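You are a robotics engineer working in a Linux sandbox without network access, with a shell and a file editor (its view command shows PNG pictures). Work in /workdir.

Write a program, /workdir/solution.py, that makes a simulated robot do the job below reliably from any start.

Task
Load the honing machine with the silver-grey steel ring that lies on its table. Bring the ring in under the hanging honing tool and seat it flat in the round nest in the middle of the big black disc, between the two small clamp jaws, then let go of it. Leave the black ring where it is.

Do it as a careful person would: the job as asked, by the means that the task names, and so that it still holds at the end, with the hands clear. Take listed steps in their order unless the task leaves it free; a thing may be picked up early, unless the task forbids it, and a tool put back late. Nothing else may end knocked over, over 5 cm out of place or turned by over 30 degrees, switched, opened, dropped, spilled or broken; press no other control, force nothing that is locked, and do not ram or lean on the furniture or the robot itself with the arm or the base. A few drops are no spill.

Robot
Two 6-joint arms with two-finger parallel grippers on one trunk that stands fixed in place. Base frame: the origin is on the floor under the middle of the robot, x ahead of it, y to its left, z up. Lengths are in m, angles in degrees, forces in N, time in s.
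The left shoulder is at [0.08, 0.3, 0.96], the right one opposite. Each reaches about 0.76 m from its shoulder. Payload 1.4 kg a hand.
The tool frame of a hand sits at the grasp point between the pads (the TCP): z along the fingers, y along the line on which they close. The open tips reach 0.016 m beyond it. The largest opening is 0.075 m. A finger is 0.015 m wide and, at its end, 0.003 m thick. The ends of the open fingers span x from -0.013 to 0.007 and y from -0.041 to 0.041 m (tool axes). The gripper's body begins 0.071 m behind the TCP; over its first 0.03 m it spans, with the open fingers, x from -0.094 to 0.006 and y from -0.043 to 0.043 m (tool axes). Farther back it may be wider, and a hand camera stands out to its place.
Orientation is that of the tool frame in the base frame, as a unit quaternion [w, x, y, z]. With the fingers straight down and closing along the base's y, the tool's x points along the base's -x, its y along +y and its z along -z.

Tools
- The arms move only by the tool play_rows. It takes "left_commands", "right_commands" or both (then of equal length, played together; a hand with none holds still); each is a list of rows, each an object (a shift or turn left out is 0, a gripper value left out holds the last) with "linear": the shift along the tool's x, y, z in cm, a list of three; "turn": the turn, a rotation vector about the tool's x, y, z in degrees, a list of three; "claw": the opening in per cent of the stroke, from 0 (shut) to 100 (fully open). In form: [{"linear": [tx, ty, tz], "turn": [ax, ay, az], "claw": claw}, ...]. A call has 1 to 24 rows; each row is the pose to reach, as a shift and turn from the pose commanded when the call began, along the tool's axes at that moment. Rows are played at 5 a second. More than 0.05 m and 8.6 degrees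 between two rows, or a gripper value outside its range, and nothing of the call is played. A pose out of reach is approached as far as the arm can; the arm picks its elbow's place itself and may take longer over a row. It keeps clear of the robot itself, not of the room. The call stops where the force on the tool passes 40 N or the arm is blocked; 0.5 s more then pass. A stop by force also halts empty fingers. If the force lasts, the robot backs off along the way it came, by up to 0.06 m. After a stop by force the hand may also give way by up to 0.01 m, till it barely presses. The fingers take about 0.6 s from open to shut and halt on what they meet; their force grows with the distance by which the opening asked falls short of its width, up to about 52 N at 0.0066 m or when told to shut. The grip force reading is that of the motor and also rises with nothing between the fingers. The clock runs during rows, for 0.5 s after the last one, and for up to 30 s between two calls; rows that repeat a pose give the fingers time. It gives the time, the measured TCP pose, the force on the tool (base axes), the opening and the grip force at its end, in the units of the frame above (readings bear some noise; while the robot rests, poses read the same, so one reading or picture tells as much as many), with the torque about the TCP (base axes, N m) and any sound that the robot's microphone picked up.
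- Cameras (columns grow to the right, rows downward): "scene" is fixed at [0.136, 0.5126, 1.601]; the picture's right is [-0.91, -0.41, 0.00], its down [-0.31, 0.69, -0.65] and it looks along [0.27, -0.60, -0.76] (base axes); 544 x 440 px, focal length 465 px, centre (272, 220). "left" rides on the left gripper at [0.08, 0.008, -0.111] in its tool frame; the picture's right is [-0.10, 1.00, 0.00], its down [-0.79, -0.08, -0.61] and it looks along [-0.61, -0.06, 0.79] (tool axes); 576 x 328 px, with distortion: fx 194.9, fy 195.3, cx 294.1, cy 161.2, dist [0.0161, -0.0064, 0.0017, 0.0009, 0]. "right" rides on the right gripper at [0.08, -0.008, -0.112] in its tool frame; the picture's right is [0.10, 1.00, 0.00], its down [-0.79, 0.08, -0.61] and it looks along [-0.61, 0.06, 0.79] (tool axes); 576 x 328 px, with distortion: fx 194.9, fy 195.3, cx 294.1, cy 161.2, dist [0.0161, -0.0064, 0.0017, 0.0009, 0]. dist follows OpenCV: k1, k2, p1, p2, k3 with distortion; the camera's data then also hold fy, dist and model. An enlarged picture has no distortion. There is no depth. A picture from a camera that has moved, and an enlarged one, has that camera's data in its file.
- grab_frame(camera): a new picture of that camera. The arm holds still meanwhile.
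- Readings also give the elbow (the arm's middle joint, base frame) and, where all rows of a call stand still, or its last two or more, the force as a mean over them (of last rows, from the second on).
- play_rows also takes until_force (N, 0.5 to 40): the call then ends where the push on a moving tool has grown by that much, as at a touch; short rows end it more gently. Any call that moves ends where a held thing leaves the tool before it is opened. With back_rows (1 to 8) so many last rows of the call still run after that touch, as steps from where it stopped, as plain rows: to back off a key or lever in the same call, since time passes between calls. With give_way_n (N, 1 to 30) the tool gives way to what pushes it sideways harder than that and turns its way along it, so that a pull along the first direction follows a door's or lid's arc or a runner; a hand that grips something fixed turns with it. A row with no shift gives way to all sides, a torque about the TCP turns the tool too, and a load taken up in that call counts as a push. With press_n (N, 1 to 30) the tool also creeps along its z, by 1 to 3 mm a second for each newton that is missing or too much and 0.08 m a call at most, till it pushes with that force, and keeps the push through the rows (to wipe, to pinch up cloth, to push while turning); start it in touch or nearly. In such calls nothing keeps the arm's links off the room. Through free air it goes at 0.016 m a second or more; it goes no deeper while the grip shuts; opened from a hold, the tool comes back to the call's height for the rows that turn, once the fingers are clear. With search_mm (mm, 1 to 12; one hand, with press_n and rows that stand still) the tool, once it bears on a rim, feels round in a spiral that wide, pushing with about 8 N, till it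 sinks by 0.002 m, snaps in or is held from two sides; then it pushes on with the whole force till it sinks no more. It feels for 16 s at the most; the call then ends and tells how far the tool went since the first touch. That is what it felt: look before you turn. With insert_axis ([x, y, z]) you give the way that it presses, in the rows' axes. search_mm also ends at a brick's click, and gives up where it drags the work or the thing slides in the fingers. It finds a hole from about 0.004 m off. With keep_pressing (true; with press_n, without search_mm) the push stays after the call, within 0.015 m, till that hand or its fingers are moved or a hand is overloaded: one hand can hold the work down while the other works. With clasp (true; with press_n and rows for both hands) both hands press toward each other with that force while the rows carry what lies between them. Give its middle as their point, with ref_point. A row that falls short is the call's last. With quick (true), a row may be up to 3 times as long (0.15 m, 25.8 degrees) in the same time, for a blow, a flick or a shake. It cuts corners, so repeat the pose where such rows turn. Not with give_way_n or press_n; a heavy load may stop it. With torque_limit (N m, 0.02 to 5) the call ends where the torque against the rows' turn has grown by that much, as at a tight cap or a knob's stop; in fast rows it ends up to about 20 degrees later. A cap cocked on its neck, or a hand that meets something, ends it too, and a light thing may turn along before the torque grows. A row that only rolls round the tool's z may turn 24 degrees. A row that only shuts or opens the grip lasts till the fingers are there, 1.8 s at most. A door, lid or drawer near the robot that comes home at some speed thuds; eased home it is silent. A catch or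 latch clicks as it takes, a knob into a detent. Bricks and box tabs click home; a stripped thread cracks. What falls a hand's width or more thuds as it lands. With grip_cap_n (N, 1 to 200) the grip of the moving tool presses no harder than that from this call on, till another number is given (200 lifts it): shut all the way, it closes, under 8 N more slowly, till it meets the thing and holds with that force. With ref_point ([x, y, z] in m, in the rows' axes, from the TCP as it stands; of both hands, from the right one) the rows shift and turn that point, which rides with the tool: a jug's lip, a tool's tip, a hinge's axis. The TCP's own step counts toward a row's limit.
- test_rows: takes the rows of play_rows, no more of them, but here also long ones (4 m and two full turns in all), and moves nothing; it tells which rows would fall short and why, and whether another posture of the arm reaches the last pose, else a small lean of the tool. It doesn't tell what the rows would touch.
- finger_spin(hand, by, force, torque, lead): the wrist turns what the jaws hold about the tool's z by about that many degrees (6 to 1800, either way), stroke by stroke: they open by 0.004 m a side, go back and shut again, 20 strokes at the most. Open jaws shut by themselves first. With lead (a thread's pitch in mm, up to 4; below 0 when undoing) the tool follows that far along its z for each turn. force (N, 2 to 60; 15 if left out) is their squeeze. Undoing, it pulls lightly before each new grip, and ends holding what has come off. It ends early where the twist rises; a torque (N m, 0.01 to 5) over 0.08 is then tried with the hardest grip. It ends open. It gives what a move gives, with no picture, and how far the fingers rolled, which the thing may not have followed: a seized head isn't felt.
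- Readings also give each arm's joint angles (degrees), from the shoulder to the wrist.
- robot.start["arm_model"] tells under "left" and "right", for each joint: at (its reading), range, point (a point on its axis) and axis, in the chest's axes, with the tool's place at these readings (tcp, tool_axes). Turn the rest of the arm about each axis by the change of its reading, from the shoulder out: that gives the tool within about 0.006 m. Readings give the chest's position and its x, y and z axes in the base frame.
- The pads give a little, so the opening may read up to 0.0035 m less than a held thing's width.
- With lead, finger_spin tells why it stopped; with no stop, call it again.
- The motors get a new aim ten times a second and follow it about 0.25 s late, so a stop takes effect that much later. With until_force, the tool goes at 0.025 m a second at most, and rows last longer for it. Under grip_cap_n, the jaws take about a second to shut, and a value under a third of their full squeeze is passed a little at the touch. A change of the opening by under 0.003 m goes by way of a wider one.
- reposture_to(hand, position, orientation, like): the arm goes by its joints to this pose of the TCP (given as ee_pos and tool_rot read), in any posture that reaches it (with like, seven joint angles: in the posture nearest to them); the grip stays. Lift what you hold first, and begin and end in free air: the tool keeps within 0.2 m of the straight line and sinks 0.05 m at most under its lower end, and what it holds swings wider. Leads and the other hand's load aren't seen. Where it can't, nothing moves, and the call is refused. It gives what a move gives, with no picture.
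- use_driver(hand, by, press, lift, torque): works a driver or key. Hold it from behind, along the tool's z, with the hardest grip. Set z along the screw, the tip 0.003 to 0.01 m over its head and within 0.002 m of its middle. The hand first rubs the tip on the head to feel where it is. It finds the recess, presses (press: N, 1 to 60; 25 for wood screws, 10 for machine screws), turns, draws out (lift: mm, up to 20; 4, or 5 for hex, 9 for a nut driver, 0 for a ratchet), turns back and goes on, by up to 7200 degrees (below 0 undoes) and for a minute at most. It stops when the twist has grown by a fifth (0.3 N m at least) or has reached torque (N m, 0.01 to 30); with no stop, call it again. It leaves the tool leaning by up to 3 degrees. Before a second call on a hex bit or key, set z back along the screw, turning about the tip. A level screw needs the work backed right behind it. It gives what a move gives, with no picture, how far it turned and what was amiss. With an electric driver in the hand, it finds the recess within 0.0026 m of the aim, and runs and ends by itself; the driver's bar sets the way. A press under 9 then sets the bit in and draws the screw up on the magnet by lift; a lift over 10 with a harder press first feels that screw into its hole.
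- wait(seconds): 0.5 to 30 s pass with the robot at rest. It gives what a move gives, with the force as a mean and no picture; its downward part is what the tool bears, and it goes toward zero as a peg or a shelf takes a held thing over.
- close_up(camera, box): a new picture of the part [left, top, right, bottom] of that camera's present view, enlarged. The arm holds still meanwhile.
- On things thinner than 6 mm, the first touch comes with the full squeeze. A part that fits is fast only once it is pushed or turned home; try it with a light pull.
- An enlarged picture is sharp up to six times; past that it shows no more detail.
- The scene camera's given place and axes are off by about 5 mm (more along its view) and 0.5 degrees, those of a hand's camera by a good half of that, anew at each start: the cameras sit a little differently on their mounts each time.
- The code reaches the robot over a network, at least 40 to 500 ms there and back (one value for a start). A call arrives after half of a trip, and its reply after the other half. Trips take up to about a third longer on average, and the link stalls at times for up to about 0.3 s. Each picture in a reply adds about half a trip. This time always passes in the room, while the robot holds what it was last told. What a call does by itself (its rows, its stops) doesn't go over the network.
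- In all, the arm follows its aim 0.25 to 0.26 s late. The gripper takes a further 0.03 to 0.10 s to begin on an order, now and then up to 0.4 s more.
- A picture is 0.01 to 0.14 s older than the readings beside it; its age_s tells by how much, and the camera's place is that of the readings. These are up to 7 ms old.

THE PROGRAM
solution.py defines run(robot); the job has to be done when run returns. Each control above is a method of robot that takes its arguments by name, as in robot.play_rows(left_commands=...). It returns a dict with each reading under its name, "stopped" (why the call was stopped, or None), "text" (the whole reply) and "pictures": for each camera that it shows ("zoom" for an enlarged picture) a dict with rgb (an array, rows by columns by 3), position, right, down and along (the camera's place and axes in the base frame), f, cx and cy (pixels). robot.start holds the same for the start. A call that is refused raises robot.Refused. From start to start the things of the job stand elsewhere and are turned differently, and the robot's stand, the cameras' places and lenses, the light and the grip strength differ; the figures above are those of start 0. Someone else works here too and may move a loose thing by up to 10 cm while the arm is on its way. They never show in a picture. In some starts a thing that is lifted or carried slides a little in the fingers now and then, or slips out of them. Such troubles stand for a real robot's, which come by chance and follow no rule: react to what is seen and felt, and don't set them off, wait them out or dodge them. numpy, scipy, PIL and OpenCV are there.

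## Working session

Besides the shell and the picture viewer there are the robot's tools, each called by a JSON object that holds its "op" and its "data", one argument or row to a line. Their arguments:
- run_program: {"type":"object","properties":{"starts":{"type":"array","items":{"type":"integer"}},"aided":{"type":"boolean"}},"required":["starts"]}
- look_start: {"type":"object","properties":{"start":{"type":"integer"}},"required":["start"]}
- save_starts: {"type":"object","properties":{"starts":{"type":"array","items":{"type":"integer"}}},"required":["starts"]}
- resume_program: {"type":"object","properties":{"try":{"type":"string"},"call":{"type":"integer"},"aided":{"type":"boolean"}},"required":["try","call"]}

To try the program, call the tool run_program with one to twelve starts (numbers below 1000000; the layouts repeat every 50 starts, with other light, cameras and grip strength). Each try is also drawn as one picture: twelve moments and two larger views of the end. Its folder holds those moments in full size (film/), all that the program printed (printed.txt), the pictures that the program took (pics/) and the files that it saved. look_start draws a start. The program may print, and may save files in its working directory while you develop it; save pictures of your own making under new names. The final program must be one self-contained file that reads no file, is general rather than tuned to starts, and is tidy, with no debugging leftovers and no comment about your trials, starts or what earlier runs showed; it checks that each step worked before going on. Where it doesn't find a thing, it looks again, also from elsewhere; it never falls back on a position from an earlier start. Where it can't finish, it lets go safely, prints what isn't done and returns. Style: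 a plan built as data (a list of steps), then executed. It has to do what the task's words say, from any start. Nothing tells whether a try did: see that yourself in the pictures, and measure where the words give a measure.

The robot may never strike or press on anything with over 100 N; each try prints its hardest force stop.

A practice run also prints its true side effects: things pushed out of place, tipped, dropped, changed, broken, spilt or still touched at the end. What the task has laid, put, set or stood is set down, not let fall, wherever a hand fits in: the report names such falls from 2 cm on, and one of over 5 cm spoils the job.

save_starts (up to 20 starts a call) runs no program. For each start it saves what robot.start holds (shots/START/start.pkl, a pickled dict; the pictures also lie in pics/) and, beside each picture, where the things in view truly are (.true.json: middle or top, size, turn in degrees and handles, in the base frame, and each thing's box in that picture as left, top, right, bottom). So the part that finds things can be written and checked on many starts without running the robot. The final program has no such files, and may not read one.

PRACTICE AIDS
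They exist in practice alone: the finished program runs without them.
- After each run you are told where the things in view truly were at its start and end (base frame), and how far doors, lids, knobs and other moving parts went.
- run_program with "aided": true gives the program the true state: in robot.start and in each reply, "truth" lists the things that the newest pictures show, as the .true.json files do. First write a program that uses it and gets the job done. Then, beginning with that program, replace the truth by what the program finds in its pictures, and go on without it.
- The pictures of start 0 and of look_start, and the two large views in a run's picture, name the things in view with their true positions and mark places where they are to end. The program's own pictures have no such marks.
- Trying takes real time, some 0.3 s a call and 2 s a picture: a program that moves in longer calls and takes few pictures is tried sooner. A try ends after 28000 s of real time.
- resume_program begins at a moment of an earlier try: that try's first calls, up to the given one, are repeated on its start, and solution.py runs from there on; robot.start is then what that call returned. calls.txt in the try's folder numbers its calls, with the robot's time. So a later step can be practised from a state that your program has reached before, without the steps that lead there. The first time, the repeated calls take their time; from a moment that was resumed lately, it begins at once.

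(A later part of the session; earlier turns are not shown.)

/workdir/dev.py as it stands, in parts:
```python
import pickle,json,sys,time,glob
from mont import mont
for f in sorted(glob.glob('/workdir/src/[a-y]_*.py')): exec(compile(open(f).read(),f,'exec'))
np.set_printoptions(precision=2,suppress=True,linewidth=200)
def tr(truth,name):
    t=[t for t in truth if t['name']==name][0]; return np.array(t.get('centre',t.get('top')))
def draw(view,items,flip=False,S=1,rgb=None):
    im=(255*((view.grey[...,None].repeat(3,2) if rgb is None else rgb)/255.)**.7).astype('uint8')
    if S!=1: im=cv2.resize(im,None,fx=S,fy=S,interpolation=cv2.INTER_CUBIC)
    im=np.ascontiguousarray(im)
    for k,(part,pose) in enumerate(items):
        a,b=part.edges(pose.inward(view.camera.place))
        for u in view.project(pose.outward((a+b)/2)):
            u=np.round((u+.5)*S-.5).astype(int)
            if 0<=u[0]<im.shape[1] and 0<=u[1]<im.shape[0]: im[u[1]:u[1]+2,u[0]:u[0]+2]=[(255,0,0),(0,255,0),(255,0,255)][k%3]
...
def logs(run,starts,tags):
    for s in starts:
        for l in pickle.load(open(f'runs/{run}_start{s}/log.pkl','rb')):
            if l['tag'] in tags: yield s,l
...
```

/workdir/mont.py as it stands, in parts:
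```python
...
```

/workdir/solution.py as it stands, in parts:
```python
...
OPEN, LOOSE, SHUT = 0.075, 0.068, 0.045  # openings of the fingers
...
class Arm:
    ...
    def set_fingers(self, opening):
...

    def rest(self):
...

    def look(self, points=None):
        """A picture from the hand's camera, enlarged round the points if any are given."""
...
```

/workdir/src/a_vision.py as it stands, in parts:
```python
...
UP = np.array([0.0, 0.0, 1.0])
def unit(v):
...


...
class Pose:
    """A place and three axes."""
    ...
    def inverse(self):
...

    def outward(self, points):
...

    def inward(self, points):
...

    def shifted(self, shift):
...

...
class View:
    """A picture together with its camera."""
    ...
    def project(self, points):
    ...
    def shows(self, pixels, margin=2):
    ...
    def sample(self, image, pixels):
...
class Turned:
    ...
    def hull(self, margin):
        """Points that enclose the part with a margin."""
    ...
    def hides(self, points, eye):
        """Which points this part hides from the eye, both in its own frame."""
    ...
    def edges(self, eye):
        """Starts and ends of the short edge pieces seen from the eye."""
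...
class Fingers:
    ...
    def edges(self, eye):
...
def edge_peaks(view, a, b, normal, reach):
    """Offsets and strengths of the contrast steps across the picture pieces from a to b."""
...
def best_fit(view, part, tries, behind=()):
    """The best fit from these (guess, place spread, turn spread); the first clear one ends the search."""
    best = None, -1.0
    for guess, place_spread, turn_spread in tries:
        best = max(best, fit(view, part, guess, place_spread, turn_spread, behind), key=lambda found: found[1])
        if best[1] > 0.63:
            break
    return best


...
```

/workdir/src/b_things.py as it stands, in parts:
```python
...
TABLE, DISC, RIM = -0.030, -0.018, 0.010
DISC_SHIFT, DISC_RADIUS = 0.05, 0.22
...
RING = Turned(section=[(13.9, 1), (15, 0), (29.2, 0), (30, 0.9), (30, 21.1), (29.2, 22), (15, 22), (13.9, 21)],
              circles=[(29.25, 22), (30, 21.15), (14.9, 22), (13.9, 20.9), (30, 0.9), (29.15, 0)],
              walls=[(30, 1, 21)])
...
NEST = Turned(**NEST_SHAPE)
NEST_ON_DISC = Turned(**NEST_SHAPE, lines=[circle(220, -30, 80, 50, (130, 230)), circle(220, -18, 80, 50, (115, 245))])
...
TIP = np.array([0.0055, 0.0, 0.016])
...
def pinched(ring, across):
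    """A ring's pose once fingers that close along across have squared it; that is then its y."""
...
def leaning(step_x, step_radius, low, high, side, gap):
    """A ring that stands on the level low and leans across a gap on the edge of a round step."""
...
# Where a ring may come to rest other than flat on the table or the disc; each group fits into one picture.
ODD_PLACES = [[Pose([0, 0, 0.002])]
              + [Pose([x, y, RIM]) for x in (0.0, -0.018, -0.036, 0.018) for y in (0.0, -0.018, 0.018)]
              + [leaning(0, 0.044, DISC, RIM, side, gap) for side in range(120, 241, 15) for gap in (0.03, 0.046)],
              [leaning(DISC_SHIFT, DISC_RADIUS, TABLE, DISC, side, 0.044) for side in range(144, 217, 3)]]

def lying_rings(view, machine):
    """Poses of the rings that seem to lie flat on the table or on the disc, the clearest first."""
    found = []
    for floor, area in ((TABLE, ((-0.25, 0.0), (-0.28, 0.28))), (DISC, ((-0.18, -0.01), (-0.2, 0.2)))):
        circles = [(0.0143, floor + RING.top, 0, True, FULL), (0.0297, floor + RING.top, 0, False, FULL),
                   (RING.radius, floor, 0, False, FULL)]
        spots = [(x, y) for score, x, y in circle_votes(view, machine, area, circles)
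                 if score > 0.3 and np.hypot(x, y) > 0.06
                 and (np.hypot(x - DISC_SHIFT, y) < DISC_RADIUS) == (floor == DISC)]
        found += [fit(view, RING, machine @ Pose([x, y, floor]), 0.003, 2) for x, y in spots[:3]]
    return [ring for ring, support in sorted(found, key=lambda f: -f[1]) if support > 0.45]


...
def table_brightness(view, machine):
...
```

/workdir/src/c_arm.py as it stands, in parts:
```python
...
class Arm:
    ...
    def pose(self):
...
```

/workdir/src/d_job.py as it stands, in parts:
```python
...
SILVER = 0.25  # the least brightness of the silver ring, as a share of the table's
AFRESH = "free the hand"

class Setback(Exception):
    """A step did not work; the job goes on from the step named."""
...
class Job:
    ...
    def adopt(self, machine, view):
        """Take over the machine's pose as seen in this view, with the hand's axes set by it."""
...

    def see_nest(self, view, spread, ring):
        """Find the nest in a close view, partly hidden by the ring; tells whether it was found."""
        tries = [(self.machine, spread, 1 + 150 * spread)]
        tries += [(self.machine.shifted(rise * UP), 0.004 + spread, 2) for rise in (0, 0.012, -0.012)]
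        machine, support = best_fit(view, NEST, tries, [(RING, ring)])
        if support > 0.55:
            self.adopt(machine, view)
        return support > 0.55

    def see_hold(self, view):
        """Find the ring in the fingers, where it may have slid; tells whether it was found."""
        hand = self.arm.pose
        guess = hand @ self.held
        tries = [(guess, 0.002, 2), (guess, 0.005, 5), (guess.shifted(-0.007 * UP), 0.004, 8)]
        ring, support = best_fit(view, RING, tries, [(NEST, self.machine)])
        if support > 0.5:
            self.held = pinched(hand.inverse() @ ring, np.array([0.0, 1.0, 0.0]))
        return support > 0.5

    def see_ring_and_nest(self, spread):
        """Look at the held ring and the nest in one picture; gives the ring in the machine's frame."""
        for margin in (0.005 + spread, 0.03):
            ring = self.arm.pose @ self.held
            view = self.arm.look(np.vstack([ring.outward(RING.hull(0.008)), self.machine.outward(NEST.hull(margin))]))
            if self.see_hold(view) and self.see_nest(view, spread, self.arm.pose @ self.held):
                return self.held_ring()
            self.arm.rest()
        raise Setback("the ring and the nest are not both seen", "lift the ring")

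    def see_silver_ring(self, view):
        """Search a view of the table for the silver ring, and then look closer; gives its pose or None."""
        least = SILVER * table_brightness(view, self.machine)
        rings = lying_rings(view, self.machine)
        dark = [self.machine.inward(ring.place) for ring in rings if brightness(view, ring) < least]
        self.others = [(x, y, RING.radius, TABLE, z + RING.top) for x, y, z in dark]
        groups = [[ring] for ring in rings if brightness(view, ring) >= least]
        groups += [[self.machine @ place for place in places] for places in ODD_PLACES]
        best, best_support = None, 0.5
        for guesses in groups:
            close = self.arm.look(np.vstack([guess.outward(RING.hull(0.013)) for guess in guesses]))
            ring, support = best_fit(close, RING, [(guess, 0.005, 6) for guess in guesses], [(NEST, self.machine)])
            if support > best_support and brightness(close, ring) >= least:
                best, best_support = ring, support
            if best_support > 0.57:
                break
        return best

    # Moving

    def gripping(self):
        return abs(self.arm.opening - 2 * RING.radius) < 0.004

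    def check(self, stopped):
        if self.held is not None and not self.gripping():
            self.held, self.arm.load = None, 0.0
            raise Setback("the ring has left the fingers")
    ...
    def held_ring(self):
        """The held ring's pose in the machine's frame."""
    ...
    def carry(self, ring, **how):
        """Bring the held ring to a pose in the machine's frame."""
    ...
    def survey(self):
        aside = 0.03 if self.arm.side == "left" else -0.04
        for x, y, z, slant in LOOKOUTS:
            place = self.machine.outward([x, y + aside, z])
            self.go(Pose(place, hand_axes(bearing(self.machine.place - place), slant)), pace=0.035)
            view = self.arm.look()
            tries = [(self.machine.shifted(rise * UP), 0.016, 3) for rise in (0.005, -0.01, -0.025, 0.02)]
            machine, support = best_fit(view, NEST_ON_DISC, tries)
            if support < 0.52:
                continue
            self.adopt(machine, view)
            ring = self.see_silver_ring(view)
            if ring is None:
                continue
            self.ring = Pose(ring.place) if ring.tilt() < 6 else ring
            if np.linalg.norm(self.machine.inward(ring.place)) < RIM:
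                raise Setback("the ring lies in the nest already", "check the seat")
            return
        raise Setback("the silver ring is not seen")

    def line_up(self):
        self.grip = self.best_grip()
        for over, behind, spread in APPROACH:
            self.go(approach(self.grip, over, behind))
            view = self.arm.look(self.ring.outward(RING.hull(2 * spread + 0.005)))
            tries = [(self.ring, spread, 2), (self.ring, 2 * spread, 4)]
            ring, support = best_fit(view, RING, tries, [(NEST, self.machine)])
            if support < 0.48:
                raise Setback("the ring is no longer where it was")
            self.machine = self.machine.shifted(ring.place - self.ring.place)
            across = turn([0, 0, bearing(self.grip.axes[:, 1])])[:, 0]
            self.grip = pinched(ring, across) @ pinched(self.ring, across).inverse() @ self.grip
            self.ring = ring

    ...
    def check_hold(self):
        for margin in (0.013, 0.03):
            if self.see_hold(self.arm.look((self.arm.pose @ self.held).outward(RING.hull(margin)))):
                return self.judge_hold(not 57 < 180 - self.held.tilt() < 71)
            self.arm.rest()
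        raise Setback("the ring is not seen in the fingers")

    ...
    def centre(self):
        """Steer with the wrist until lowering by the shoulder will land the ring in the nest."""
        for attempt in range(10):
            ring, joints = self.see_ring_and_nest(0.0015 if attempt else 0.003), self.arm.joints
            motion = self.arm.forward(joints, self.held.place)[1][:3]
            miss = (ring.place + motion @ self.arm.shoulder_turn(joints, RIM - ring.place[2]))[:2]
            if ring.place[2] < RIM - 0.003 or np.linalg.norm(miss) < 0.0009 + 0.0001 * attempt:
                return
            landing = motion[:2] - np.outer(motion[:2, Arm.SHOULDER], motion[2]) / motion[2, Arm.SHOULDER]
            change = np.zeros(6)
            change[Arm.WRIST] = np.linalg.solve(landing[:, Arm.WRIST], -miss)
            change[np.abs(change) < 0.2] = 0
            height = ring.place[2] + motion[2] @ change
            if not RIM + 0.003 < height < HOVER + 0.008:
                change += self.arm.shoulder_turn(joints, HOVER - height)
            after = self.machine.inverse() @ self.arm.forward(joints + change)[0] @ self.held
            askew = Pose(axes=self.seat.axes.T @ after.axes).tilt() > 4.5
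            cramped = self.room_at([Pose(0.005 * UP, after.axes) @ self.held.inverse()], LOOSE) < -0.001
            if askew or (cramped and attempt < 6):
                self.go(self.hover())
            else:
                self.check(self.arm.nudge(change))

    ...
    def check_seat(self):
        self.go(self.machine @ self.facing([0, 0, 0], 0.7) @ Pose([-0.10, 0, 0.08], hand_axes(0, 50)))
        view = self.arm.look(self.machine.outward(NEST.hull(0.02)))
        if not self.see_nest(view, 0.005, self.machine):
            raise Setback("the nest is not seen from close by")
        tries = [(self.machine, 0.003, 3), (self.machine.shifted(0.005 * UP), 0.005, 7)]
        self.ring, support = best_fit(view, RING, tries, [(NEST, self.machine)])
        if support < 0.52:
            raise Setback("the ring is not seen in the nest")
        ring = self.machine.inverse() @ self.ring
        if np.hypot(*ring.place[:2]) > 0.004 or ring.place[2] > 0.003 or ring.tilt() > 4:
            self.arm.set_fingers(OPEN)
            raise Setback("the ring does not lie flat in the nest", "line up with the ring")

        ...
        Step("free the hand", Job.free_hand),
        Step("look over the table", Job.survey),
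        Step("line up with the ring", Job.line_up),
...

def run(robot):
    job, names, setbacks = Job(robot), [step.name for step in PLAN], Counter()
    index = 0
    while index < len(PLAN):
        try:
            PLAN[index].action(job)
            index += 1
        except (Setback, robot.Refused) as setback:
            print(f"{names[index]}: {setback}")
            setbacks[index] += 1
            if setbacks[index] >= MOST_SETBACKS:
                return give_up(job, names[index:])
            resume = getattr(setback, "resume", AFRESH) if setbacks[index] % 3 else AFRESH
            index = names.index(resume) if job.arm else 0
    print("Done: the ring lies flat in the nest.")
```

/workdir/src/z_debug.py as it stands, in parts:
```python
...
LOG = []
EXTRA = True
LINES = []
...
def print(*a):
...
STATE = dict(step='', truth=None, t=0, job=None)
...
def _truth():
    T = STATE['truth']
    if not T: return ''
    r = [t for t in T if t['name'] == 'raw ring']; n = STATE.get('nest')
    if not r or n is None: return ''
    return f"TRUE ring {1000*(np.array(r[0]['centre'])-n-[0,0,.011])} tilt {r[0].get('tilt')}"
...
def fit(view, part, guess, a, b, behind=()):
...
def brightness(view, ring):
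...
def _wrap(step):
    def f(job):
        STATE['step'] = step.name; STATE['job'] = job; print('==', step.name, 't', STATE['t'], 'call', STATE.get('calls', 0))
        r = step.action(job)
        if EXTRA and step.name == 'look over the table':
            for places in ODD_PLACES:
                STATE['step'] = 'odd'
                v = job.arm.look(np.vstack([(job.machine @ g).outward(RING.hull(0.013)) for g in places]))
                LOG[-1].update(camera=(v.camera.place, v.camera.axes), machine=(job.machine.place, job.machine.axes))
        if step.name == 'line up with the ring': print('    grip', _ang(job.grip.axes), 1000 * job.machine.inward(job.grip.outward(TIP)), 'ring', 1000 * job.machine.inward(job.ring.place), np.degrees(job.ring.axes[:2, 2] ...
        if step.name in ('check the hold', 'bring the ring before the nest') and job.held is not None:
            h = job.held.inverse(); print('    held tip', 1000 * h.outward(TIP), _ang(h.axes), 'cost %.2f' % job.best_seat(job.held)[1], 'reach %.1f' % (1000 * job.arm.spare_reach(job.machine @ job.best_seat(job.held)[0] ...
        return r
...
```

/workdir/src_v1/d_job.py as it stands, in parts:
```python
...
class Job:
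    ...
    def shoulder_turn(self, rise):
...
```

```bash
cd /workdir && cat > t14.py <<'E'
# build a set of true and false fits
from dev import *
from multiprocessing import Pool
P={'RING':RING,'NEST':NEST,'NEST_ON_DISC':NEST_ON_DISC}
def work(d):
    out=[]; rng=np.random.default_rng(1)
    L=pickle.load(open(d+'/log.pkl','rb'))
    for k,l in enumerate(L):
        v=View(l['pic'])
        if l['tag']=='odd':
            v.camera=Pose(*l['camera']); m=Pose(*l['machine'])
            grp=ODD_PLACES[0] if L[k-1]['tag']!='odd' else ODD_PLACES[1]
            if grp is not ODD_PLACES[0]: continue
            for g in grp[:13]+grp[13::3]:
                p,s=fit(v,RING,m@g,0.005,6,[(NEST,m)])
                out.append(dict(d=d,k=k,kind='phantom',name='RING',pose=(p.place,p.axes),sup=s,camera=l['camera'],behind=[(False,m.place,m.axes)]))
            continue
        if l['cam']=='scene' or l['pic'].get('dist') is not None: continue
        for name in ('RING','NEST'):
            fs=[f for f in l['fits'] if f['name']==name]
            if not fs or len(fs)>5: continue
            f=max(fs,key=lambda f:f['sup'])
            out.append(dict(f,d=d,k=k,kind=l['tag'][:8]))
            v.camera=Pose(*f['camera']); beh=[(RING if r else NEST,Pose(a,b)) for r,a,b in f['behind']]
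            if rng.random()<0.6:
                sh=unit(rng.normal(size=3)*[1,1,.6])*rng.uniform(.012,.03)
                p,s=fit(v,P[name],Pose(*f['pose']).shifted(sh),0.003,3,beh)
                if np.linalg.norm(p.place-f['pose'][0])>0.004: out.append(dict(f,d=d,k=k,kind='off '+l['tag'][:8],pose=(p.place,p.axes),sup=s,err=p.place-f['pose'][0]))
    return out
if __name__=='__main__':
    with Pool(2) as p: R=sum(p.map(work,sorted(glob.glob('runs/019_start*'))),[])
    pickle.dump(R,open('fits.pkl','wb')); print(len(R))
E
time OMP_NUM_THREADS=1 python3 t14.py
cat > t15.py <<'E'
from dev import *
from collections import defaultdict
P={'RING':RING,'NEST':NEST,'NEST_ON_DISC':NEST_ON_DISC}
R=pickle.load(open('fits.pkl','rb')); logs_={}
def pieces(view,part,pose,behind):
    starts, ends = part.edges(pose.inward(view.camera.place)); middles=(starts+ends)/2
    a, b, m = (view.project(pose.outward(p)) for p in (starts, ends, middles))
    keep = view.shows(m) & (np.linalg.norm(b - a, axis=1) > 0.2)
    for other, at in behind: keep &= ~other.hides(at.inward(pose.outward(middles)), at.inward(view.camera.place))
    return a[keep],b[keep]
def measures(view,part,pose,behind):
    a,b=pieces(view,part,pose,behind)
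    if len(a)<12: return None
    n=unit(b-a)[:,::-1]*[-1,1]; ln=np.linalg.norm(b-a,axis=1); w=ln/ln.sum()
    off,st=edge_peaks(view,a,b,n,9)
    here=0.025*st/(1-st+1e-9)
    out={}
    for c in (0.025,0.008):
        for bl in (1.0,1.6):
            x=(here/(here+c)*np.exp(-.5*(off/bl)**2)).max(1)
            out[f'p{c}/{bl}']=x.mean(); out[f'L{c}/{bl}']=x@w
    gy,gx=np.gradient(view.tone)
    along=a[:,None]+(b-a)[:,None]*np.linspace(.05,.95,8)[:,None]
    pts=along[:,:,None]+n[:,None,None]*np.array([-1.5,-.75,0,.75,1.5])[:,None]
    X,Y=view.sample(gx,pts),view.sample(gy,pts)
    gn=(X*n[:,0,None,None]+Y*n[:,1,None,None]); gt=(-X*n[:,1,None,None]+Y*n[:,0,None,None])
    for c in (0.004,0.01):
        x=((gn**2).mean((1,2))-(gt**2).mean((1,2)))/((gn**2+gt**2).mean((1,2))+c*c)
        out[f'o{c}']=x.mean(); out[f'oL{c}']=x@w
        y=(here/(here+0.008)*np.exp(-.5*(off/1.6)**2)).max(1)*x.clip(0)
        out[f'c{c}']=y.mean(); out[f'cL{c}']=y@w
    return out
D=defaultdict(list)
for r in R:
    if r['d'] not in logs_: logs_[r['d']]=pickle.load(open(r['d']+'/log.pkl','rb'))
    v=View(logs_[r['d']][r['k']]['pic']); v.camera=Pose(*r['camera'])
    m=measures(v,P[r['name']],Pose(*r['pose']),[(RING if x else NEST,Pose(a,b)) for x,a,b in r['behind']])
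    if m is None: continue
    m={'sup':r['sup'],**m}
    kind=r['kind']; off=kind.startswith('off'); k=kind[4:] if off else kind
    k='lying' if k in('look ove','line up ') else 'seat' if k=='check th' and 'seat' in logs_[r['d']][r['k']]['tag'] else 'phantom' if k=='phantom' else 'held'
    D[(r['name'],k,off or k=='phantom')].append(m)
keys=list(m)
print(' '*28,' '.join(k[:9].rjust(9) for k in keys))
for k in sorted(D):
    A=np.array([[m[x] for x in keys] for m in D[k]])
    for q in ((100,90,50) if k[2] else (0,5,50)):
        print(f'{k[0]:5}{k[1]:8}{"FALSE" if k[2] else "true ":6}n{len(A):3} q{q:3}',' '.join(f'{x:9.2f}' for x in np.percentile(A,q,axis=0)))
E
python3 t15.py
```

```text
547
                                   sup p0.025/1. L0.025/1. p0.025/1. L0.025/1. p0.008/1. L0.008/1. p0.008/1. L0.008/1.    o0.004   oL0.004    c0.004   cL0.004     o0.01    oL0.01     c0.01    cL0.01
NEST held    true  n 70 q  0      0.53      0.52      0.54      0.62      0.64      0.61      0.62      0.73      0.74      0.69      0.78      0.54      0.61      0.67      0.77      0.54      0.60
NEST held    true  n 70 q  5      0.58      0.58      0.59      0.65      0.66      0.68      0.69      0.76      0.77      0.73      0.82      0.61      0.67      0.71      0.80      0.60      0.66
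NEST held    true  n 70 q 50      0.67      0.67      0.68      0.72      0.73      0.76      0.77      0.82      0.84      0.76      0.86      0.67      0.74      0.75      0.85      0.66      0.73
NEST held    FALSE n 43 q100      0.46      0.46      0.47      0.55      0.57      0.53      0.54      0.64      0.66      0.55      0.69      0.47      0.53      0.52      0.66      0.46      0.52
NEST held    FALSE n 43 q 90      0.39      0.39      0.44      0.47      0.52      0.47      0.52      0.57      0.62      0.47      0.58      0.42      0.50      0.46      0.57      0.40      0.48
NEST held    FALSE n 43 q 50      0.35      0.35      0.36      0.43      0.44      0.43      0.44      0.53      0.55      0.36      0.42      0.35      0.37      0.35      0.41      0.34      0.37
NEST seat    true  n 12 q  0      0.66      0.67      0.70      0.72      0.75      0.77      0.80      0.83      0.85      0.81      0.85      0.73      0.77      0.80      0.83      0.72      0.76
NEST seat    true  n 12 q  5      0.67      0.68      0.71      0.73      0.75      0.78      0.81      0.84      0.86      0.81      0.85      0.74      0.77      0.80      0.84      0.73      0.76
NEST seat    true  n 12 q 50      0.72      0.73      0.74      0.76      0.77      0.82      0.84      0.86      0.87      0.84      0.87      0.75      0.79      0.83      0.86      0.74      0.78
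NEST seat    FALSE n  8 q100      0.51      0.52      0.54      0.62      0.63      0.60      0.62      0.71      0.73      0.75      0.80      0.59      0.63      0.74      0.78      0.58      0.62
NEST seat    FALSE n  8 q 90      0.46      0.45      0.52      0.55      0.61      0.53      0.60      0.65      0.71      0.58      0.69      0.48      0.57      0.56      0.67      0.47      0.56
NEST seat    FALSE n  8 q 50      0.32      0.31      0.33      0.39      0.43      0.38      0.40      0.49      0.51      0.24      0.30      0.24      0.27      0.23      0.30      0.23      0.26
RING held    true  n 84 q  0      0.49      0.51      0.51      0.60      0.62      0.60      0.59      0.71      0.70      0.59      0.73      0.52      0.59      0.58      0.73      0.51      0.59
RING held    true  n 84 q  5      0.52      0.53      0.54      0.62      0.63      0.61      0.61      0.72      0.72      0.65      0.77      0.55      0.61      0.64      0.76      0.54      0.60
RING held    true  n 84 q 50      0.60      0.62      0.62      0.69      0.69      0.70      0.70      0.79      0.79      0.73      0.84      0.62      0.67      0.72      0.82      0.61      0.67
RING held    FALSE n 40 q100      0.54      0.54      0.59      0.58      0.66      0.62      0.68      0.67      0.75      0.58      0.70      0.52      0.58      0.57      0.69      0.51      0.57
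RING held    FALSE n 40 q 90      0.45      0.45      0.49      0.54      0.58      0.54      0.57      0.63      0.67      0.46      0.66      0.46      0.55      0.47      0.65      0.45      0.54
RING held    FALSE n 40 q 50      0.39      0.39      0.40      0.45      0.46      0.48      0.48      0.56      0.56      0.30      0.30      0.37      0.39      0.28      0.29      0.36      0.38
RING lying   true  n 36 q  0      0.54      0.55      0.54      0.64      0.62      0.64      0.62      0.73      0.71      0.79      0.84      0.63      0.65      0.78      0.82      0.62      0.64
RING lying   true  n 36 q  5      0.55      0.56      0.55      0.64      0.63      0.65      0.63      0.75      0.73      0.80      0.85      0.65      0.66      0.78      0.83      0.63      0.65
RING lying   true  n 36 q 50      0.59      0.60      0.60      0.68      0.67      0.70      0.69      0.79      0.78      0.85      0.88      0.70      0.70      0.83      0.86      0.69      0.69
RING lying   FALSE n 10 q100      0.53      0.56      0.58      0.66      0.67      0.63      0.66      0.75      0.77      0.89      0.90      0.68      0.70      0.86      0.88      0.67      0.69
RING lying   FALSE n 10 q 90      0.53      0.54      0.56      0.63      0.64      0.62      0.65      0.73      0.75      0.89      0.90      0.66      0.67      0.86      0.87      0.64      0.66
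RING lying   FALSE n 10 q 50      0.44      0.46      0.47      0.56      0.58      0.54      0.56      0.66      0.68      0.81      0.84      0.58      0.61      0.78      0.81      0.57      0.60
RING phantom FALSE n228 q100      0.59      0.59      0.62      0.67      0.69      0.67      0.69      0.76      0.78      0.80      0.85      0.67      0.71      0.79      0.84      0.66      0.71
RING phantom FALSE n228 q 90      0.55      0.56      0.57      0.63      0.65      0.63      0.64      0.72      0.73      0.70      0.78      0.62      0.66      0.70      0.78      0.61      0.65
RING phantom FALSE n228 q 50      0.34      0.36      0.40      0.45      0.50      0.42      0.46      0.54      0.59      0.45      0.57      0.39      0.47      0.45      0.56      0.39      0.46
RING seat    true  n 12 q  0      0.62      0.64      0.64      0.72      0.71      0.71      0.72      0.81      0.81      0.76      0.82      0.66      0.69      0.75      0.80      0.65      0.68
RING seat    true  n 12 q  5      0.62      0.64      0.64      0.72      0.72      0.72      0.72      0.81      0.81      0.77      0.82      0.66      0.70      0.76      0.80      0.65      0.69
RING seat    true  n 12 q 50      0.70      0.71      0.71      0.77      0.77      0.78      0.78      0.85      0.85      0.80      0.84      0.71      0.74      0.79      0.83      0.70      0.73
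RING seat    FALSE n  4 q100      0.36      0.37      0.38      0.44      0.47      0.45      0.47      0.55      0.58      0.37      0.45      0.36      0.39      0.37      0.43      0.35      0.38
RING seat    FALSE n  4 q 90      0.36      0.36      0.38      0.44      0.46      0.45      0.46      0.55      0.57      0.37      0.45      0.34      0.38      0.37      0.43      0.33      0.37
RING seat    FALSE n  4 q 50      0.31      0.32      0.34      0.40      0.43      0.41      0.42      0.52      0.54      0.35      0.43      0.29      0.34      0.34      0.42      0.28      0.33
real	0m16.907s
user	0m29.904s
sys	0m2.581s
```

```bash
cd /workdir && python3 - <<'E'
p='src/d_job.py'; s=open(p).read()
old=s[s.index("    def see_nest(self, view, spread, ring):"):s.index("    # Moving")]
new='''    def see_nest(self, view, spread, ring):
        """Find the nest in a close view, partly hidden by the ring; tells whether it was found."""
        tries = [(self.machine, spread, 1 + 150 * spread)]
        tries += [(self.machine.shifted(rise * UP), 0.004 + spread, 2) for rise in (0, 0.012, -0.012)]
        machine, support = best_fit(view, NEST, tries, [(RING, ring)])
        if support > NEST_FOUND:
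            self.adopt(machine, view)
        return support > NEST_FOUND

    def see_hold(self, view, trust):
        """Find the ring in the fingers, where it may have slid; tells whether it was found.

        Small sideways changes are mostly error of the fit, so they are taken over only by the share trust.
        """
        hand = self.arm.pose
        guess = hand @ self.held
        tries = [(guess, 0.002, 2), (guess, 0.005, 5), (guess.shifted(-0.007 * UP), 0.004, 8)]
        ring, support = best_fit(view, RING, tries, [(NEST, self.machine)])
        if support > RING_FOUND:
            seen = pinched(hand.inverse() @ ring, np.array([0.0, 1.0, 0.0]))
            change = (seen.inward(TIP) - self.held.inward(TIP)) * [1, 1, 0]
            self.held = seen @ Pose((1 - trust) * change) if np.linalg.norm(change) < 0.003 else seen
        return support > RING_FOUND

    def see_ring_and_nest(self, spread):
        """Look at the held ring and the nest in one picture; gives the ring in the machine's frame."""
        for margin in (0.005 + spread, 0.03):
            ring = self.arm.pose @ self.held
            view = self.arm.look(np.vstack([ring.outward(RING.hull(0.008)), self.machine.outward(NEST.hull(margin))]))
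            if self.see_hold(view, 0.5) and self.see_nest(view, spread, self.arm.pose @ self.held):
                return self.held_ring()
            self.arm.rest()
        raise Setback("the ring and the nest are not both seen", "lift the ring")

    def see_loose_ring(self, view, tries):
        """Find the ring in a close view; gives its pose or None, and the support.

        The empty nest looks much like a ring, so a ring on the nest has to hide some of its edges.
        """
        ring, support = best_fit(view, RING, tries, [(NEST, self.machine)])
        if np.hypot(*self.machine.inward(ring.place)[:2]) < NEST.radius:
            whole, unhidden = (fit(view, NEST, self.machine, 0.004, 2, cover)[1] for cover in ((), [(RING, ring)]))
            if whole > unhidden - 0.03:
                return None, 0.0
        return ring if support > RING_FOUND else None, support

    def see_silver_ring(self, view):
        """Search a view of the table for the silver ring, and then look closer; gives its pose or None."""
        least = SILVER * table_brightness(view, self.machine)
        rings = lying_rings(view, self.machine)
        dark = [self.machine.inward(ring.place) for ring in rings if brightness(view, ring) < least]
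        self.others = [(x, y, RING.radius, TABLE, z + RING.top) for x, y, z in dark]
        groups = [[ring] for ring in rings if brightness(view, ring) >= least]
        groups += [[self.machine @ place for place in places] for places in ODD_PLACES]
        best, best_support = None, 0.0
        for guesses in groups:
            close = self.arm.look(np.vstack([guess.outward(RING.hull(0.013)) for guess in guesses]))
            ring, support = self.see_loose_ring(close, [(guess, 0.005, 6) for guess in guesses])
            if ring and support > best_support and brightness(close, ring) >= least:
                best, best_support = ring, support
            if best_support > RING_FOUND + 0.08:
                break
        return best

'''
s=s.replace(old,new)
s=s.replace('''AFRESH = "free''','''RING_FOUND, NEST_FOUND = 0.44, 0.47  # the least support of a fit
SHORT = 0.0007  # the ring is aimed this much short, as a touch from below pushes the hand outwards
AFRESH = "free''')
s=s.replace("            if support < 0.52:\n                continue","            if support < NEST_FOUND:\n                continue")
s=s.replace('''            tries = [(self.ring, spread, 2), (self.ring, 2 * spread, 4)]
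            ring, support = best_fit(view, RING, tries, [(NEST, self.machine)])
            if support < 0.48:
''','''            ring, _ = self.see_loose_ring(view, [(self.ring, spread, 2), (self.ring, 2 * spread, 4)])
            if ring is None:
''')
s=s.replace("if self.see_hold(self.arm.look((self.arm.pose @ self.held).outward(RING.hull(margin)))):","if self.see_hold(self.arm.look((self.arm.pose @ self.held).outward(RING.hull(margin))), 1.0):")
s=s.replace('''        self.ring, support = best_fit(view, RING, tries, [(NEST, self.machine)])
        if support < 0.52:
''','''        self.ring, _ = self.see_loose_ring(view, tries)
        if self.ring is None:
''')
s=s.replace("            miss = (ring.place + motion @ self.arm.shoulder_turn(joints, RIM - ring.place[2]))[:2]\n","            miss = (ring.outward([SHORT, 0, 0]) + motion @ self.arm.shoulder_turn(joints, RIM - ring.place[2]))[:2]\n")
open(p,'w').write(s)
p='src/a_vision.py'; s=open(p).read()
s=s.replace("if best[1] > 0.63:","if best[1] > 0.62:")
open(p,'w').write(s)
p='src/b_things.py'; s=open(p).read()
old=s[s.index("ODD_PLACES = [["):s.index("def lying_rings")]
s=s.replace(old,'''ODD_PLACES = [[leaning(DISC_SHIFT, DISC_RADIUS, TABLE, DISC, side, 0.044) for side in range(144, 217, 3)],
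              [Pose([0, 0, 0.002])]
              + [Pose([x, y, RIM]) for x in (0.0, -0.018, -0.036, 0.018) for y in (0.0, -0.018, 0.018)]
              + [leaning(0, 0.044, DISC, RIM, side, gap) for side in range(120, 241, 15) for gap in (0.03, 0.046)]]


''')
open(p,'w').write(s)
p='src/z_debug.py'; s=open(p).read()
s=s.replace("EXTRA = True","EXTRA = False")
s=s.replace("        if EXTRA and","""        if step.name == 'bring the ring before the nest' and STATE.get('drop') is not None:
            where = STATE.pop('drop'); print('FORCED DROP at', where)
            job.carry(job.seat.shifted([where[0], where[1], 0.018]), pace=0.012)
            job.see_ring_and_nest(0.004)
            job.carry(job.seat.shifted([where[0], where[1], where[2]]), pace=0.012)
            job.arm.load = 0.0
            job.arm.set_fingers(OPEN); job.arm.set_fingers(SHUT) if False else None
            job.check(None)
        if EXTRA and""")
s=s.replace("def run(robot):\n","""DROPS = {}
def run(robot):
    for t in robot.start.get('truth') or []:
        if t['name'] == 'raw ring': STATE['drop'] = DROPS.get(tuple(np.round(np.array(t['centre'][:2]) * 1000).astype(int).tolist()))
""")
open(p,'w').write(s)
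E
cat > drops.py <<'E'
import sys,glob,json,numpy as np
def key(s):
    T=json.load(open(glob.glob(f'/workdir/shots/{s%50}/**/*scene*.true.json',recursive=True)[0])); T=T if isinstance(T,list) else T.get('things',T)
    c=[t for t in T if t['name']=='raw ring'][0]['centre']; return tuple(np.round(np.array(c[:2])*1000).astype(int).tolist())
D=eval(sys.argv[1])
open('/workdir/solution.py','a').write('\nDROPS = '+repr({key(s):tuple(x/1000 for x in v) for s,v in D.items()})+'\n')
E
./build.sh && python3 drops.py "{0:(-95,0,15),1:(-65,0,15),2:(-52,10,15),3:(-36,0,15),4:(-20,0,15),5:(-10,0,15),7:(-5,4,15),8:(0,0,15),9:(8,0,15),10:(0,9,15),12:(-60,-15,15),13:(-25,5,15)}" && tail -1 solution.py
```

```text
DROPS = {(416, -120): (-0.095, 0.0, 0.015), (439, -102): (-0.065, 0.0, 0.015), (478, -21): (-0.052, 0.01, 0.015), (485, -117): (-0.036, 0.0, 0.015), (426, -125): (-0.02, 0.0, 0.015), (472, -62): (-0.01, 0.0, 0.015), (421, -128): (-0.005, 0.004, 0.015), (467, -96): (0.0, 0.0, 0.015), (472, -65): (0.008, 0.0, 0.015), (472, -57): (0.0, 0.009, 0.015), (521, 4): (-0.06, -0.015, 0.015), (515, -27): (-0.025, 0.005, 0.015)}
```

{"op": "run_program", "data": {
  "starts": [0,1,2,3,4,5,7,8,9,10,12,13],
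  "aided": true
}}

```text
start 0: the program ran to its end; ended at 86 s after 52 calls; force stops 0; side effects: none; picture: runs/020_start0/film.png
truly, at the start (base frame, m): raw ring middle [0.416, -0.12, 0.871], turned -159.0 degrees; honing nest top [0.63, -0.03, 0.89], turned -90.0 degrees; master ring middle [0.46, 0.12, 0.871], turned -90.0 degrees; clamp jaw middle [0.63, -0.099, 0.909], slid to -0.0 (shut 0.0, open 0.022); clamp jaw middle [0.63, 0.039, 0.909], slid to -0.0 (shut 0.0, open 0.022)
truly, at the end (base frame, m): raw ring middle [0.629, -0.031, 0.901], turned 174.0 degrees; honing nest top [0.63, -0.03, 0.89], turned -90.0 degrees; master ring middle [0.46, 0.12, 0.871], turned -90.0 degrees; clamp jaw middle [0.63, -0.099, 0.909], slid to -0.0 (shut 0.0, open 0.022); clamp jaw middle [0.63, 0.039, 0.909], slid to -0.0 (shut 0.0, open 0.022); honing mandrel middle [0.63, -0.03, 1.196], turned to 0.0 degrees (shut 0.0, open 360.0)
truly, parts that move: clamp jaw slides from 0 (shut) to 22 (open) mm: -0 at the start, -0 to -0 on the way, -0 at the end; honing mandrel turns from 0 (shut) to 360 (open) degrees: 0 at the start, 0 to 0 on the way, 0 at the end
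FORCED DROP at (-0.095, 0.0, 0.015)
bring the ring before the nest: the ring has left the fingers
Done: the ring lies flat in the nest.

start 1: the program ran to its end; ended at 121 s after 71 calls; force stops 0; side effects: none; picture: runs/020_start1/film.png
truly, at the start (base frame, m): raw ring middle [0.439, -0.102, 0.871], turned -89.0 degrees; honing nest top [0.63, -0.03, 0.89], turned -90.0 degrees; master ring middle [0.46, 0.128, 0.871], turned -90.0 degrees; clamp jaw middle [0.63, -0.099, 0.909], slid to -0.0 (shut 0.0, open 0.022); clamp jaw middle [0.63, 0.039, 0.909], slid to -0.0 (shut 0.0, open 0.022)
truly, at the end (base frame, m): raw ring middle [0.629, -0.031, 0.901], turned -78.0 degrees; honing nest top [0.63, -0.03, 0.89], turned -90.0 degrees; master ring middle [0.46, 0.128, 0.871], turned -90.0 degrees; clamp jaw middle [0.63, -0.099, 0.909], slid to -0.0 (shut 0.0, open 0.022); clamp jaw middle [0.63, 0.039, 0.909], slid to -0.0 (shut 0.0, open 0.022); honing mandrel middle [0.63, -0.03, 1.196], turned to 0.0 degrees (shut 0.0, open 360.0)
truly, parts that move: clamp jaw slides from 0 (shut) to 22 (open) mm: -0 at the start, -0 to -0 on the way, -0 at the end; honing mandrel turns from 0 (shut) to 360 (open) degrees: 0 at the start, 0 to 0 on the way, 0 at the end
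FORCED DROP at (-0.065, 0.0, 0.015)
bring the ring before the nest: the ring has left the fingers
check the hold: the ring has to be gripped anew
Done: the ring lies flat in the nest.

start 2: the program ran to its end; ended at 142 s after 74 calls; force stops 0; side effects: none; picture: runs/020_start2/film.png
truly, at the start (base frame, m): raw ring middle [0.478, -0.021, 0.871], turned -47.0 degrees; honing nest top [0.68, 0.02, 0.89], turned -90.0 degrees; master ring middle [0.486, 0.137, 0.871], turned -90.0 degrees; clamp jaw middle [0.68, 0.089, 0.909], slid to -0.0 (shut 0.0, open 0.022); clamp jaw middle [0.68, -0.049, 0.909], slid to -0.0 (shut 0.0, open 0.022)
truly, at the end (base frame, m): raw ring middle [0.68, 0.02, 0.901], turned -41.0 degrees; honing nest top [0.68, 0.02, 0.89], turned -90.0 degrees; master ring middle [0.486, 0.137, 0.871], turned -90.0 degrees; clamp jaw middle [0.68, 0.089, 0.909], slid to -0.0 (shut 0.0, open 0.022); clamp jaw middle [0.68, -0.049, 0.909], slid to -0.0 (shut 0.0, open 0.022); honing mandrel middle [0.68, 0.02, 1.196], turned to 0.0 degrees (shut 0.0, open 360.0)
truly, parts that move: clamp jaw slides from 0 (shut) to 22 (open) mm: -0 at the start, -0 to -0 on the way, -0 at the end; honing mandrel turns from 0 (shut) to 360 (open) degrees: 0 at the start, 0 to 0 on the way, 0 at the end
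FORCED DROP at (-0.052, 0.01, 0.015)
bring the ring before the nest: the ring has left the fingers
check the hold: the ring has to be gripped anew
Done: the ring lies flat in the nest.

start 3: the program ran to its end; ended at 99 s after 54 calls; force stops 0; side effects: none; picture: runs/020_start3/film.png
truly, at the start (base frame, m): raw ring middle [0.485, -0.117, 0.871], turned 38.0 degrees; honing nest top [0.68, -0.03, 0.89], turned -90.0 degrees; master ring middle [0.488, 0.087, 0.871], turned -90.0 degrees; clamp jaw middle [0.68, -0.099, 0.909], slid to -0.0 (shut 0.0, open 0.022); clamp jaw middle [0.68, 0.039, 0.909], slid to -0.0 (shut 0.0, open 0.022)
truly, at the end (base frame, m): raw ring middle [0.679, -0.031, 0.901], turned 29.0 degrees; honing nest top [0.68, -0.03, 0.89], turned -90.0 degrees; master ring middle [0.488, 0.087, 0.871], turned -90.0 degrees; clamp jaw middle [0.68, -0.099, 0.909], slid to -0.0 (shut 0.0, open 0.022); clamp jaw middle [0.68, 0.039, 0.909], slid to -0.0 (shut 0.0, open 0.022); honing mandrel middle [0.68, -0.03, 1.196], turned to 0.0 degrees (shut 0.0, open 360.0)
truly, parts that move: clamp jaw slides from 0 (shut) to 22 (open) mm: -0 at the start, -0 to -0 on the way, -0 at the end; honing mandrel turns from 0 (shut) to 360 (open) degrees: 0 at the start, 0 to 0 on the way, 0 at the end
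FORCED DROP at (-0.036, 0.0, 0.015)
bring the ring before the nest: the ring has left the fingers
Done: the ring lies flat in the nest.

start 4: the program ran to its end; ended at 109 s after 53 calls; force stops 0; side effects: none; picture: runs/020_start4/film.png
truly, at the start (base frame, m): raw ring middle [0.426, -0.125, 0.871], turned 7.0 degrees; honing nest top [0.63, -0.03, 0.89], turned -90.0 degrees; master ring middle [0.46, 0.116, 0.871], turned -90.0 degrees; clamp jaw middle [0.63, -0.099, 0.909], slid to -0.0 (shut 0.0, open 0.022); clamp jaw middle [0.63, 0.039, 0.909], slid to -0.0 (shut 0.0, open 0.022)
truly, at the end (base frame, m): raw ring middle [0.628, -0.031, 0.901], turned -4.0 degrees; honing nest top [0.63, -0.03, 0.89], turned -90.0 degrees; master ring middle [0.46, 0.116, 0.871], turned -90.0 degrees; clamp jaw middle [0.63, -0.099, 0.909], slid to -0.0 (shut 0.0, open 0.022); clamp jaw middle [0.63, 0.039, 0.909], slid to -0.0 (shut 0.0, open 0.022); honing mandrel middle [0.63, -0.03, 1.196], turned to 0.0 degrees (shut 0.0, open 360.0)
truly, parts that move: clamp jaw slides from 0 (shut) to 22 (open) mm: -0 at the start, -0 to -0 on the way, -0 at the end; honing mandrel turns from 0 (shut) to 360 (open) degrees: 0 at the start, 0 to 0 on the way, 0 at the end
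FORCED DROP at (-0.02, 0.0, 0.015)
bring the ring before the nest: the ring has left the fingers
Done: the ring lies flat in the nest.

start 5: the program ran to its end; ended at 56 s after 30 calls; force stops 0; side effects: none; picture: runs/020_start5/film.png
truly, at the start (base frame, m): raw ring middle [0.472, -0.062, 0.871], turned 150.0 degrees; honing nest top [0.68, 0.02, 0.89], turned -90.0 degrees; master ring middle [0.479, 0.137, 0.871], turned -90.0 degrees; clamp jaw middle [0.68, 0.089, 0.909], slid to -0.0 (shut 0.0, open 0.022); clamp jaw middle [0.68, -0.049, 0.909], slid to -0.0 (shut 0.0, open 0.022)
truly, at the end (base frame, m): raw ring middle [0.681, 0.02, 0.901], turned 165.0 degrees; honing nest top [0.68, 0.02, 0.89], turned -90.0 degrees; master ring middle [0.479, 0.137, 0.871], turned -90.0 degrees; clamp jaw middle [0.68, 0.089, 0.909], slid to -0.0 (shut 0.0, open 0.022); clamp jaw middle [0.68, -0.049, 0.909], slid to -0.0 (shut 0.0, open 0.022); honing mandrel middle [0.68, 0.02, 1.196], turned to 0.0 degrees (shut 0.0, open 360.0)
truly, parts that move: clamp jaw slides from 0 (shut) to 22 (open) mm: -0 at the start, -0 to -0 on the way, -0 at the end; honing mandrel turns from 0 (shut) to 360 (open) degrees: 0 at the start, 0 to 0 on the way, 0 at the end
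FORCED DROP at (-0.01, 0.0, 0.015)
bring the ring before the nest: the ring has left the fingers
look over the table: the ring lies in the nest already
Done: the ring lies flat in the nest.

start 7: the program ran to its end; ended at 55 s after 30 calls; force stops 0; side effects: none; picture: runs/020_start7/film.png
truly, at the start (base frame, m): raw ring middle [0.421, -0.128, 0.871], turned 87.0 degrees; honing nest top [0.63, -0.03, 0.89], turned -90.0 degrees; master ring middle [0.444, 0.087, 0.871], turned -90.0 degrees; clamp jaw middle [0.63, -0.099, 0.909], slid to -0.0 (shut 0.0, open 0.022); clamp jaw middle [0.63, 0.039, 0.909], slid to -0.0 (shut 0.0, open 0.022)
truly, at the end (base frame, m): raw ring middle [0.632, -0.03, 0.901], turned 79.0 degrees; honing nest top [0.63, -0.03, 0.89], turned -90.0 degrees; master ring middle [0.444, 0.087, 0.871], turned -90.0 degrees; clamp jaw middle [0.63, -0.099, 0.909], slid to -0.0 (shut 0.0, open 0.022); clamp jaw middle [0.63, 0.039, 0.909], slid to -0.0 (shut 0.0, open 0.022); honing mandrel middle [0.63, -0.03, 1.196], turned to 0.0 degrees (shut 0.0, open 360.0)
truly, parts that move: clamp jaw slides from 0 (shut) to 22 (open) mm: -0 at the start, -0 to -0 on the way, -0 at the end; honing mandrel turns from 0 (shut) to 360 (open) degrees: 0 at the start, 0 to 0 on the way, 0 at the end
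FORCED DROP at (-0.005, 0.004, 0.015)
bring the ring before the nest: the ring has left the fingers
look over the table: the ring lies in the nest already
Done: the ring lies flat in the nest.

start 8: the program ran to its end; ended at 56 s after 30 calls; force stops 0; side effects: none; picture: runs/020_start8/film.png
truly, at the start (base frame, m): raw ring middle [0.467, -0.096, 0.871], turned -90.0 degrees; honing nest top [0.68, -0.03, 0.89], turned -90.0 degrees; master ring middle [0.51, 0.087, 0.871], turned -90.0 degrees; clamp jaw middle [0.68, -0.099, 0.909], slid to -0.0 (shut 0.0, open 0.022); clamp jaw middle [0.68, 0.039, 0.909], slid to -0.0 (shut 0.0, open 0.022)
truly, at the end (base frame, m): raw ring middle [0.682, -0.03, 0.901], turned -98.0 degrees; honing nest top [0.68, -0.03, 0.89], turned -90.0 degrees; master ring middle [0.51, 0.087, 0.871], turned -90.0 degrees; clamp jaw middle [0.68, -0.099, 0.909], slid to -0.0 (shut 0.0, open 0.022); clamp jaw middle [0.68, 0.039, 0.909], slid to -0.0 (shut 0.0, open 0.022); honing mandrel middle [0.68, -0.03, 1.196], turned to 0.0 degrees (shut 0.0, open 360.0)
truly, parts that move: clamp jaw slides from 0 (shut) to 22 (open) mm: -0 at the start, -0 to -0 on the way, -0 at the end; honing mandrel turns from 0 (shut) to 360 (open) degrees: 0 at the start, 0 to 0 on the way, 0 at the end
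FORCED DROP at (0.0, 0.0, 0.015)
bring the ring before the nest: the ring has left the fingers
look over the table: the ring lies in the nest already
Done: the ring lies flat in the nest.

start 9: the program ran to its end; ended at 55 s after 30 calls; force stops 0; side effects: none; picture: runs/020_start9/film.png
truly, at the start (base frame, m): raw ring middle [0.472, -0.065, 0.871], turned 138.0 degrees; honing nest top [0.68, 0.02, 0.89], turned -90.0 degrees; master ring middle [0.51, 0.154, 0.871], turned -90.0 degrees; clamp jaw middle [0.68, 0.089, 0.909], slid to -0.0 (shut 0.0, open 0.022); clamp jaw middle [0.68, -0.049, 0.909], slid to -0.0 (shut 0.0, open 0.022)
truly, at the end (base frame, m): raw ring middle [0.678, 0.02, 0.901], turned 162.0 degrees; honing nest top [0.68, 0.02, 0.89], turned -90.0 degrees; master ring middle [0.51, 0.154, 0.871], turned -90.0 degrees; clamp jaw middle [0.68, 0.089, 0.909], slid to -0.0 (shut 0.0, open 0.022); clamp jaw middle [0.68, -0.049, 0.909], slid to -0.0 (shut 0.0, open 0.022); honing mandrel middle [0.68, 0.02, 1.196], turned to 0.0 degrees (shut 0.0, open 360.0)
truly, parts that move: clamp jaw slides from 0 (shut) to 22 (open) mm: -0 at the start, -0 to -0 on the way, -0 at the end; honing mandrel turns from 0 (shut) to 360 (open) degrees: 0 at the start, 0 to 0 on the way, 0 at the end
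FORCED DROP at (0.008, 0.0, 0.015)
bring the ring before the nest: the ring has left the fingers
look over the table: the ring lies in the nest already
Done: the ring lies flat in the nest.

start 10: the program ran to its end; ended at 61 s after 30 calls; force stops 0; side effects: none; picture: runs/020_start10/film.png
truly, at the start (base frame, m): raw ring middle [0.472, -0.057, 0.871], turned -65.0 degrees; honing nest top [0.68, 0.02, 0.89], turned -90.0 degrees; master ring middle [0.474, 0.137, 0.871], turned -90.0 degrees; clamp jaw middle [0.68, 0.089, 0.909], slid to -0.0 (shut 0.0, open 0.022); clamp jaw middle [0.68, -0.049, 0.909], slid to -0.0 (shut 0.0, open 0.022)
truly, at the end (base frame, m): raw ring middle [0.679, 0.019, 0.901], turned -51.0 degrees; honing nest top [0.68, 0.02, 0.89], turned -90.0 degrees; master ring middle [0.474, 0.137, 0.871], turned -90.0 degrees; clamp jaw middle [0.68, 0.089, 0.909], slid to -0.0 (shut 0.0, open 0.022); clamp jaw middle [0.68, -0.049, 0.909], slid to -0.0 (shut 0.0, open 0.022); honing mandrel middle [0.68, 0.02, 1.196], turned to 0.0 degrees (shut 0.0, open 360.0)
truly, parts that move: clamp jaw slides from 0 (shut) to 22 (open) mm: -0 at the start, -0 to -0 on the way, -0 at the end; honing mandrel turns from 0 (shut) to 360 (open) degrees: 0 at the start, 0 to 0 on the way, 0 at the end
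FORCED DROP at (0.0, 0.009, 0.015)
bring the ring before the nest: the ring has left the fingers
look over the table: the ring lies in the nest already
Done: the ring lies flat in the nest.

start 12: the program ran to its end; ended at 136 s after 73 calls; force stops 0; side effects: none; picture: runs/020_start12/film.png
truly, at the start (base frame, m): raw ring middle [0.521, 0.004, 0.871], turned -40.0 degrees; honing nest top [0.73, 0.07, 0.89], turned -90.0 degrees; master ring middle [0.56, 0.226, 0.871], turned -90.0 degrees; clamp jaw middle [0.73, 0.139, 0.909], slid to -0.0 (shut 0.0, open 0.022); clamp jaw middle [0.73, 0.001, 0.909], slid to -0.0 (shut 0.0, open 0.022)
truly, at the end (base frame, m): raw ring middle [0.731, 0.07, 0.901], turned -43.0 degrees; honing nest top [0.73, 0.07, 0.89], turned -90.0 degrees; master ring middle [0.56, 0.226, 0.871], turned -90.0 degrees; clamp jaw middle [0.73, 0.139, 0.909], slid to -0.0 (shut 0.0, open 0.022); clamp jaw middle [0.73, 0.001, 0.909], slid to -0.0 (shut 0.0, open 0.022); honing mandrel middle [0.73, 0.07, 1.196], turned to 0.0 degrees (shut 0.0, open 360.0)
truly, parts that move: clamp jaw slides from 0 (shut) to 22 (open) mm: -0 at the start, -0 to -0 on the way, -0 at the end; honing mandrel turns from 0 (shut) to 360 (open) degrees: 0 at the start, 0 to 0 on the way, 0 at the end
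FORCED DROP at (-0.06, -0.015, 0.015)
bring the ring before the nest: the ring has left the fingers
check the hold: the ring has to be gripped anew
Done: the ring lies flat in the nest.

start 13: the program ran to its end; ended at 97 s after 56 calls; force stops 0; side effects: none; picture: runs/020_start13/film.png
truly, at the start (base frame, m): raw ring middle [0.515, -0.027, 0.871], turned 62.0 degrees; honing nest top [0.73, 0.02, 0.89], turned -90.0 degrees; master ring middle [0.533, 0.137, 0.871], turned -90.0 degrees; clamp jaw middle [0.73, 0.089, 0.909], slid to -0.0 (shut 0.0, open 0.022); clamp jaw middle [0.73, -0.049, 0.909], slid to -0.0 (shut 0.0, open 0.022)
truly, at the end (base frame, m): raw ring middle [0.73, 0.021, 0.901], turned 35.0 degrees; honing nest top [0.73, 0.02, 0.89], turned -90.0 degrees; master ring middle [0.533, 0.137, 0.871], turned -90.0 degrees; clamp jaw middle [0.73, 0.089, 0.909], slid to -0.0 (shut 0.0, open 0.022); clamp jaw middle [0.73, -0.049, 0.909], slid to -0.0 (shut 0.0, open 0.022); honing mandrel middle [0.73, 0.02, 1.196], turned to 0.0 degrees (shut 0.0, open 360.0)
truly, parts that move: clamp jaw slides from 0 (shut) to 22 (open) mm: -0 at the start, -0 to -0 on the way, -0 at the end; honing mandrel turns from 0 (shut) to 360 (open) degrees: 0 at the start, 0 to 0 on the way, 0 at the end
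FORCED DROP at (-0.025, 0.005, 0.015)
bring the ring before the nest: the ring has left the fingers
Done: the ring lies flat in the nest.
```

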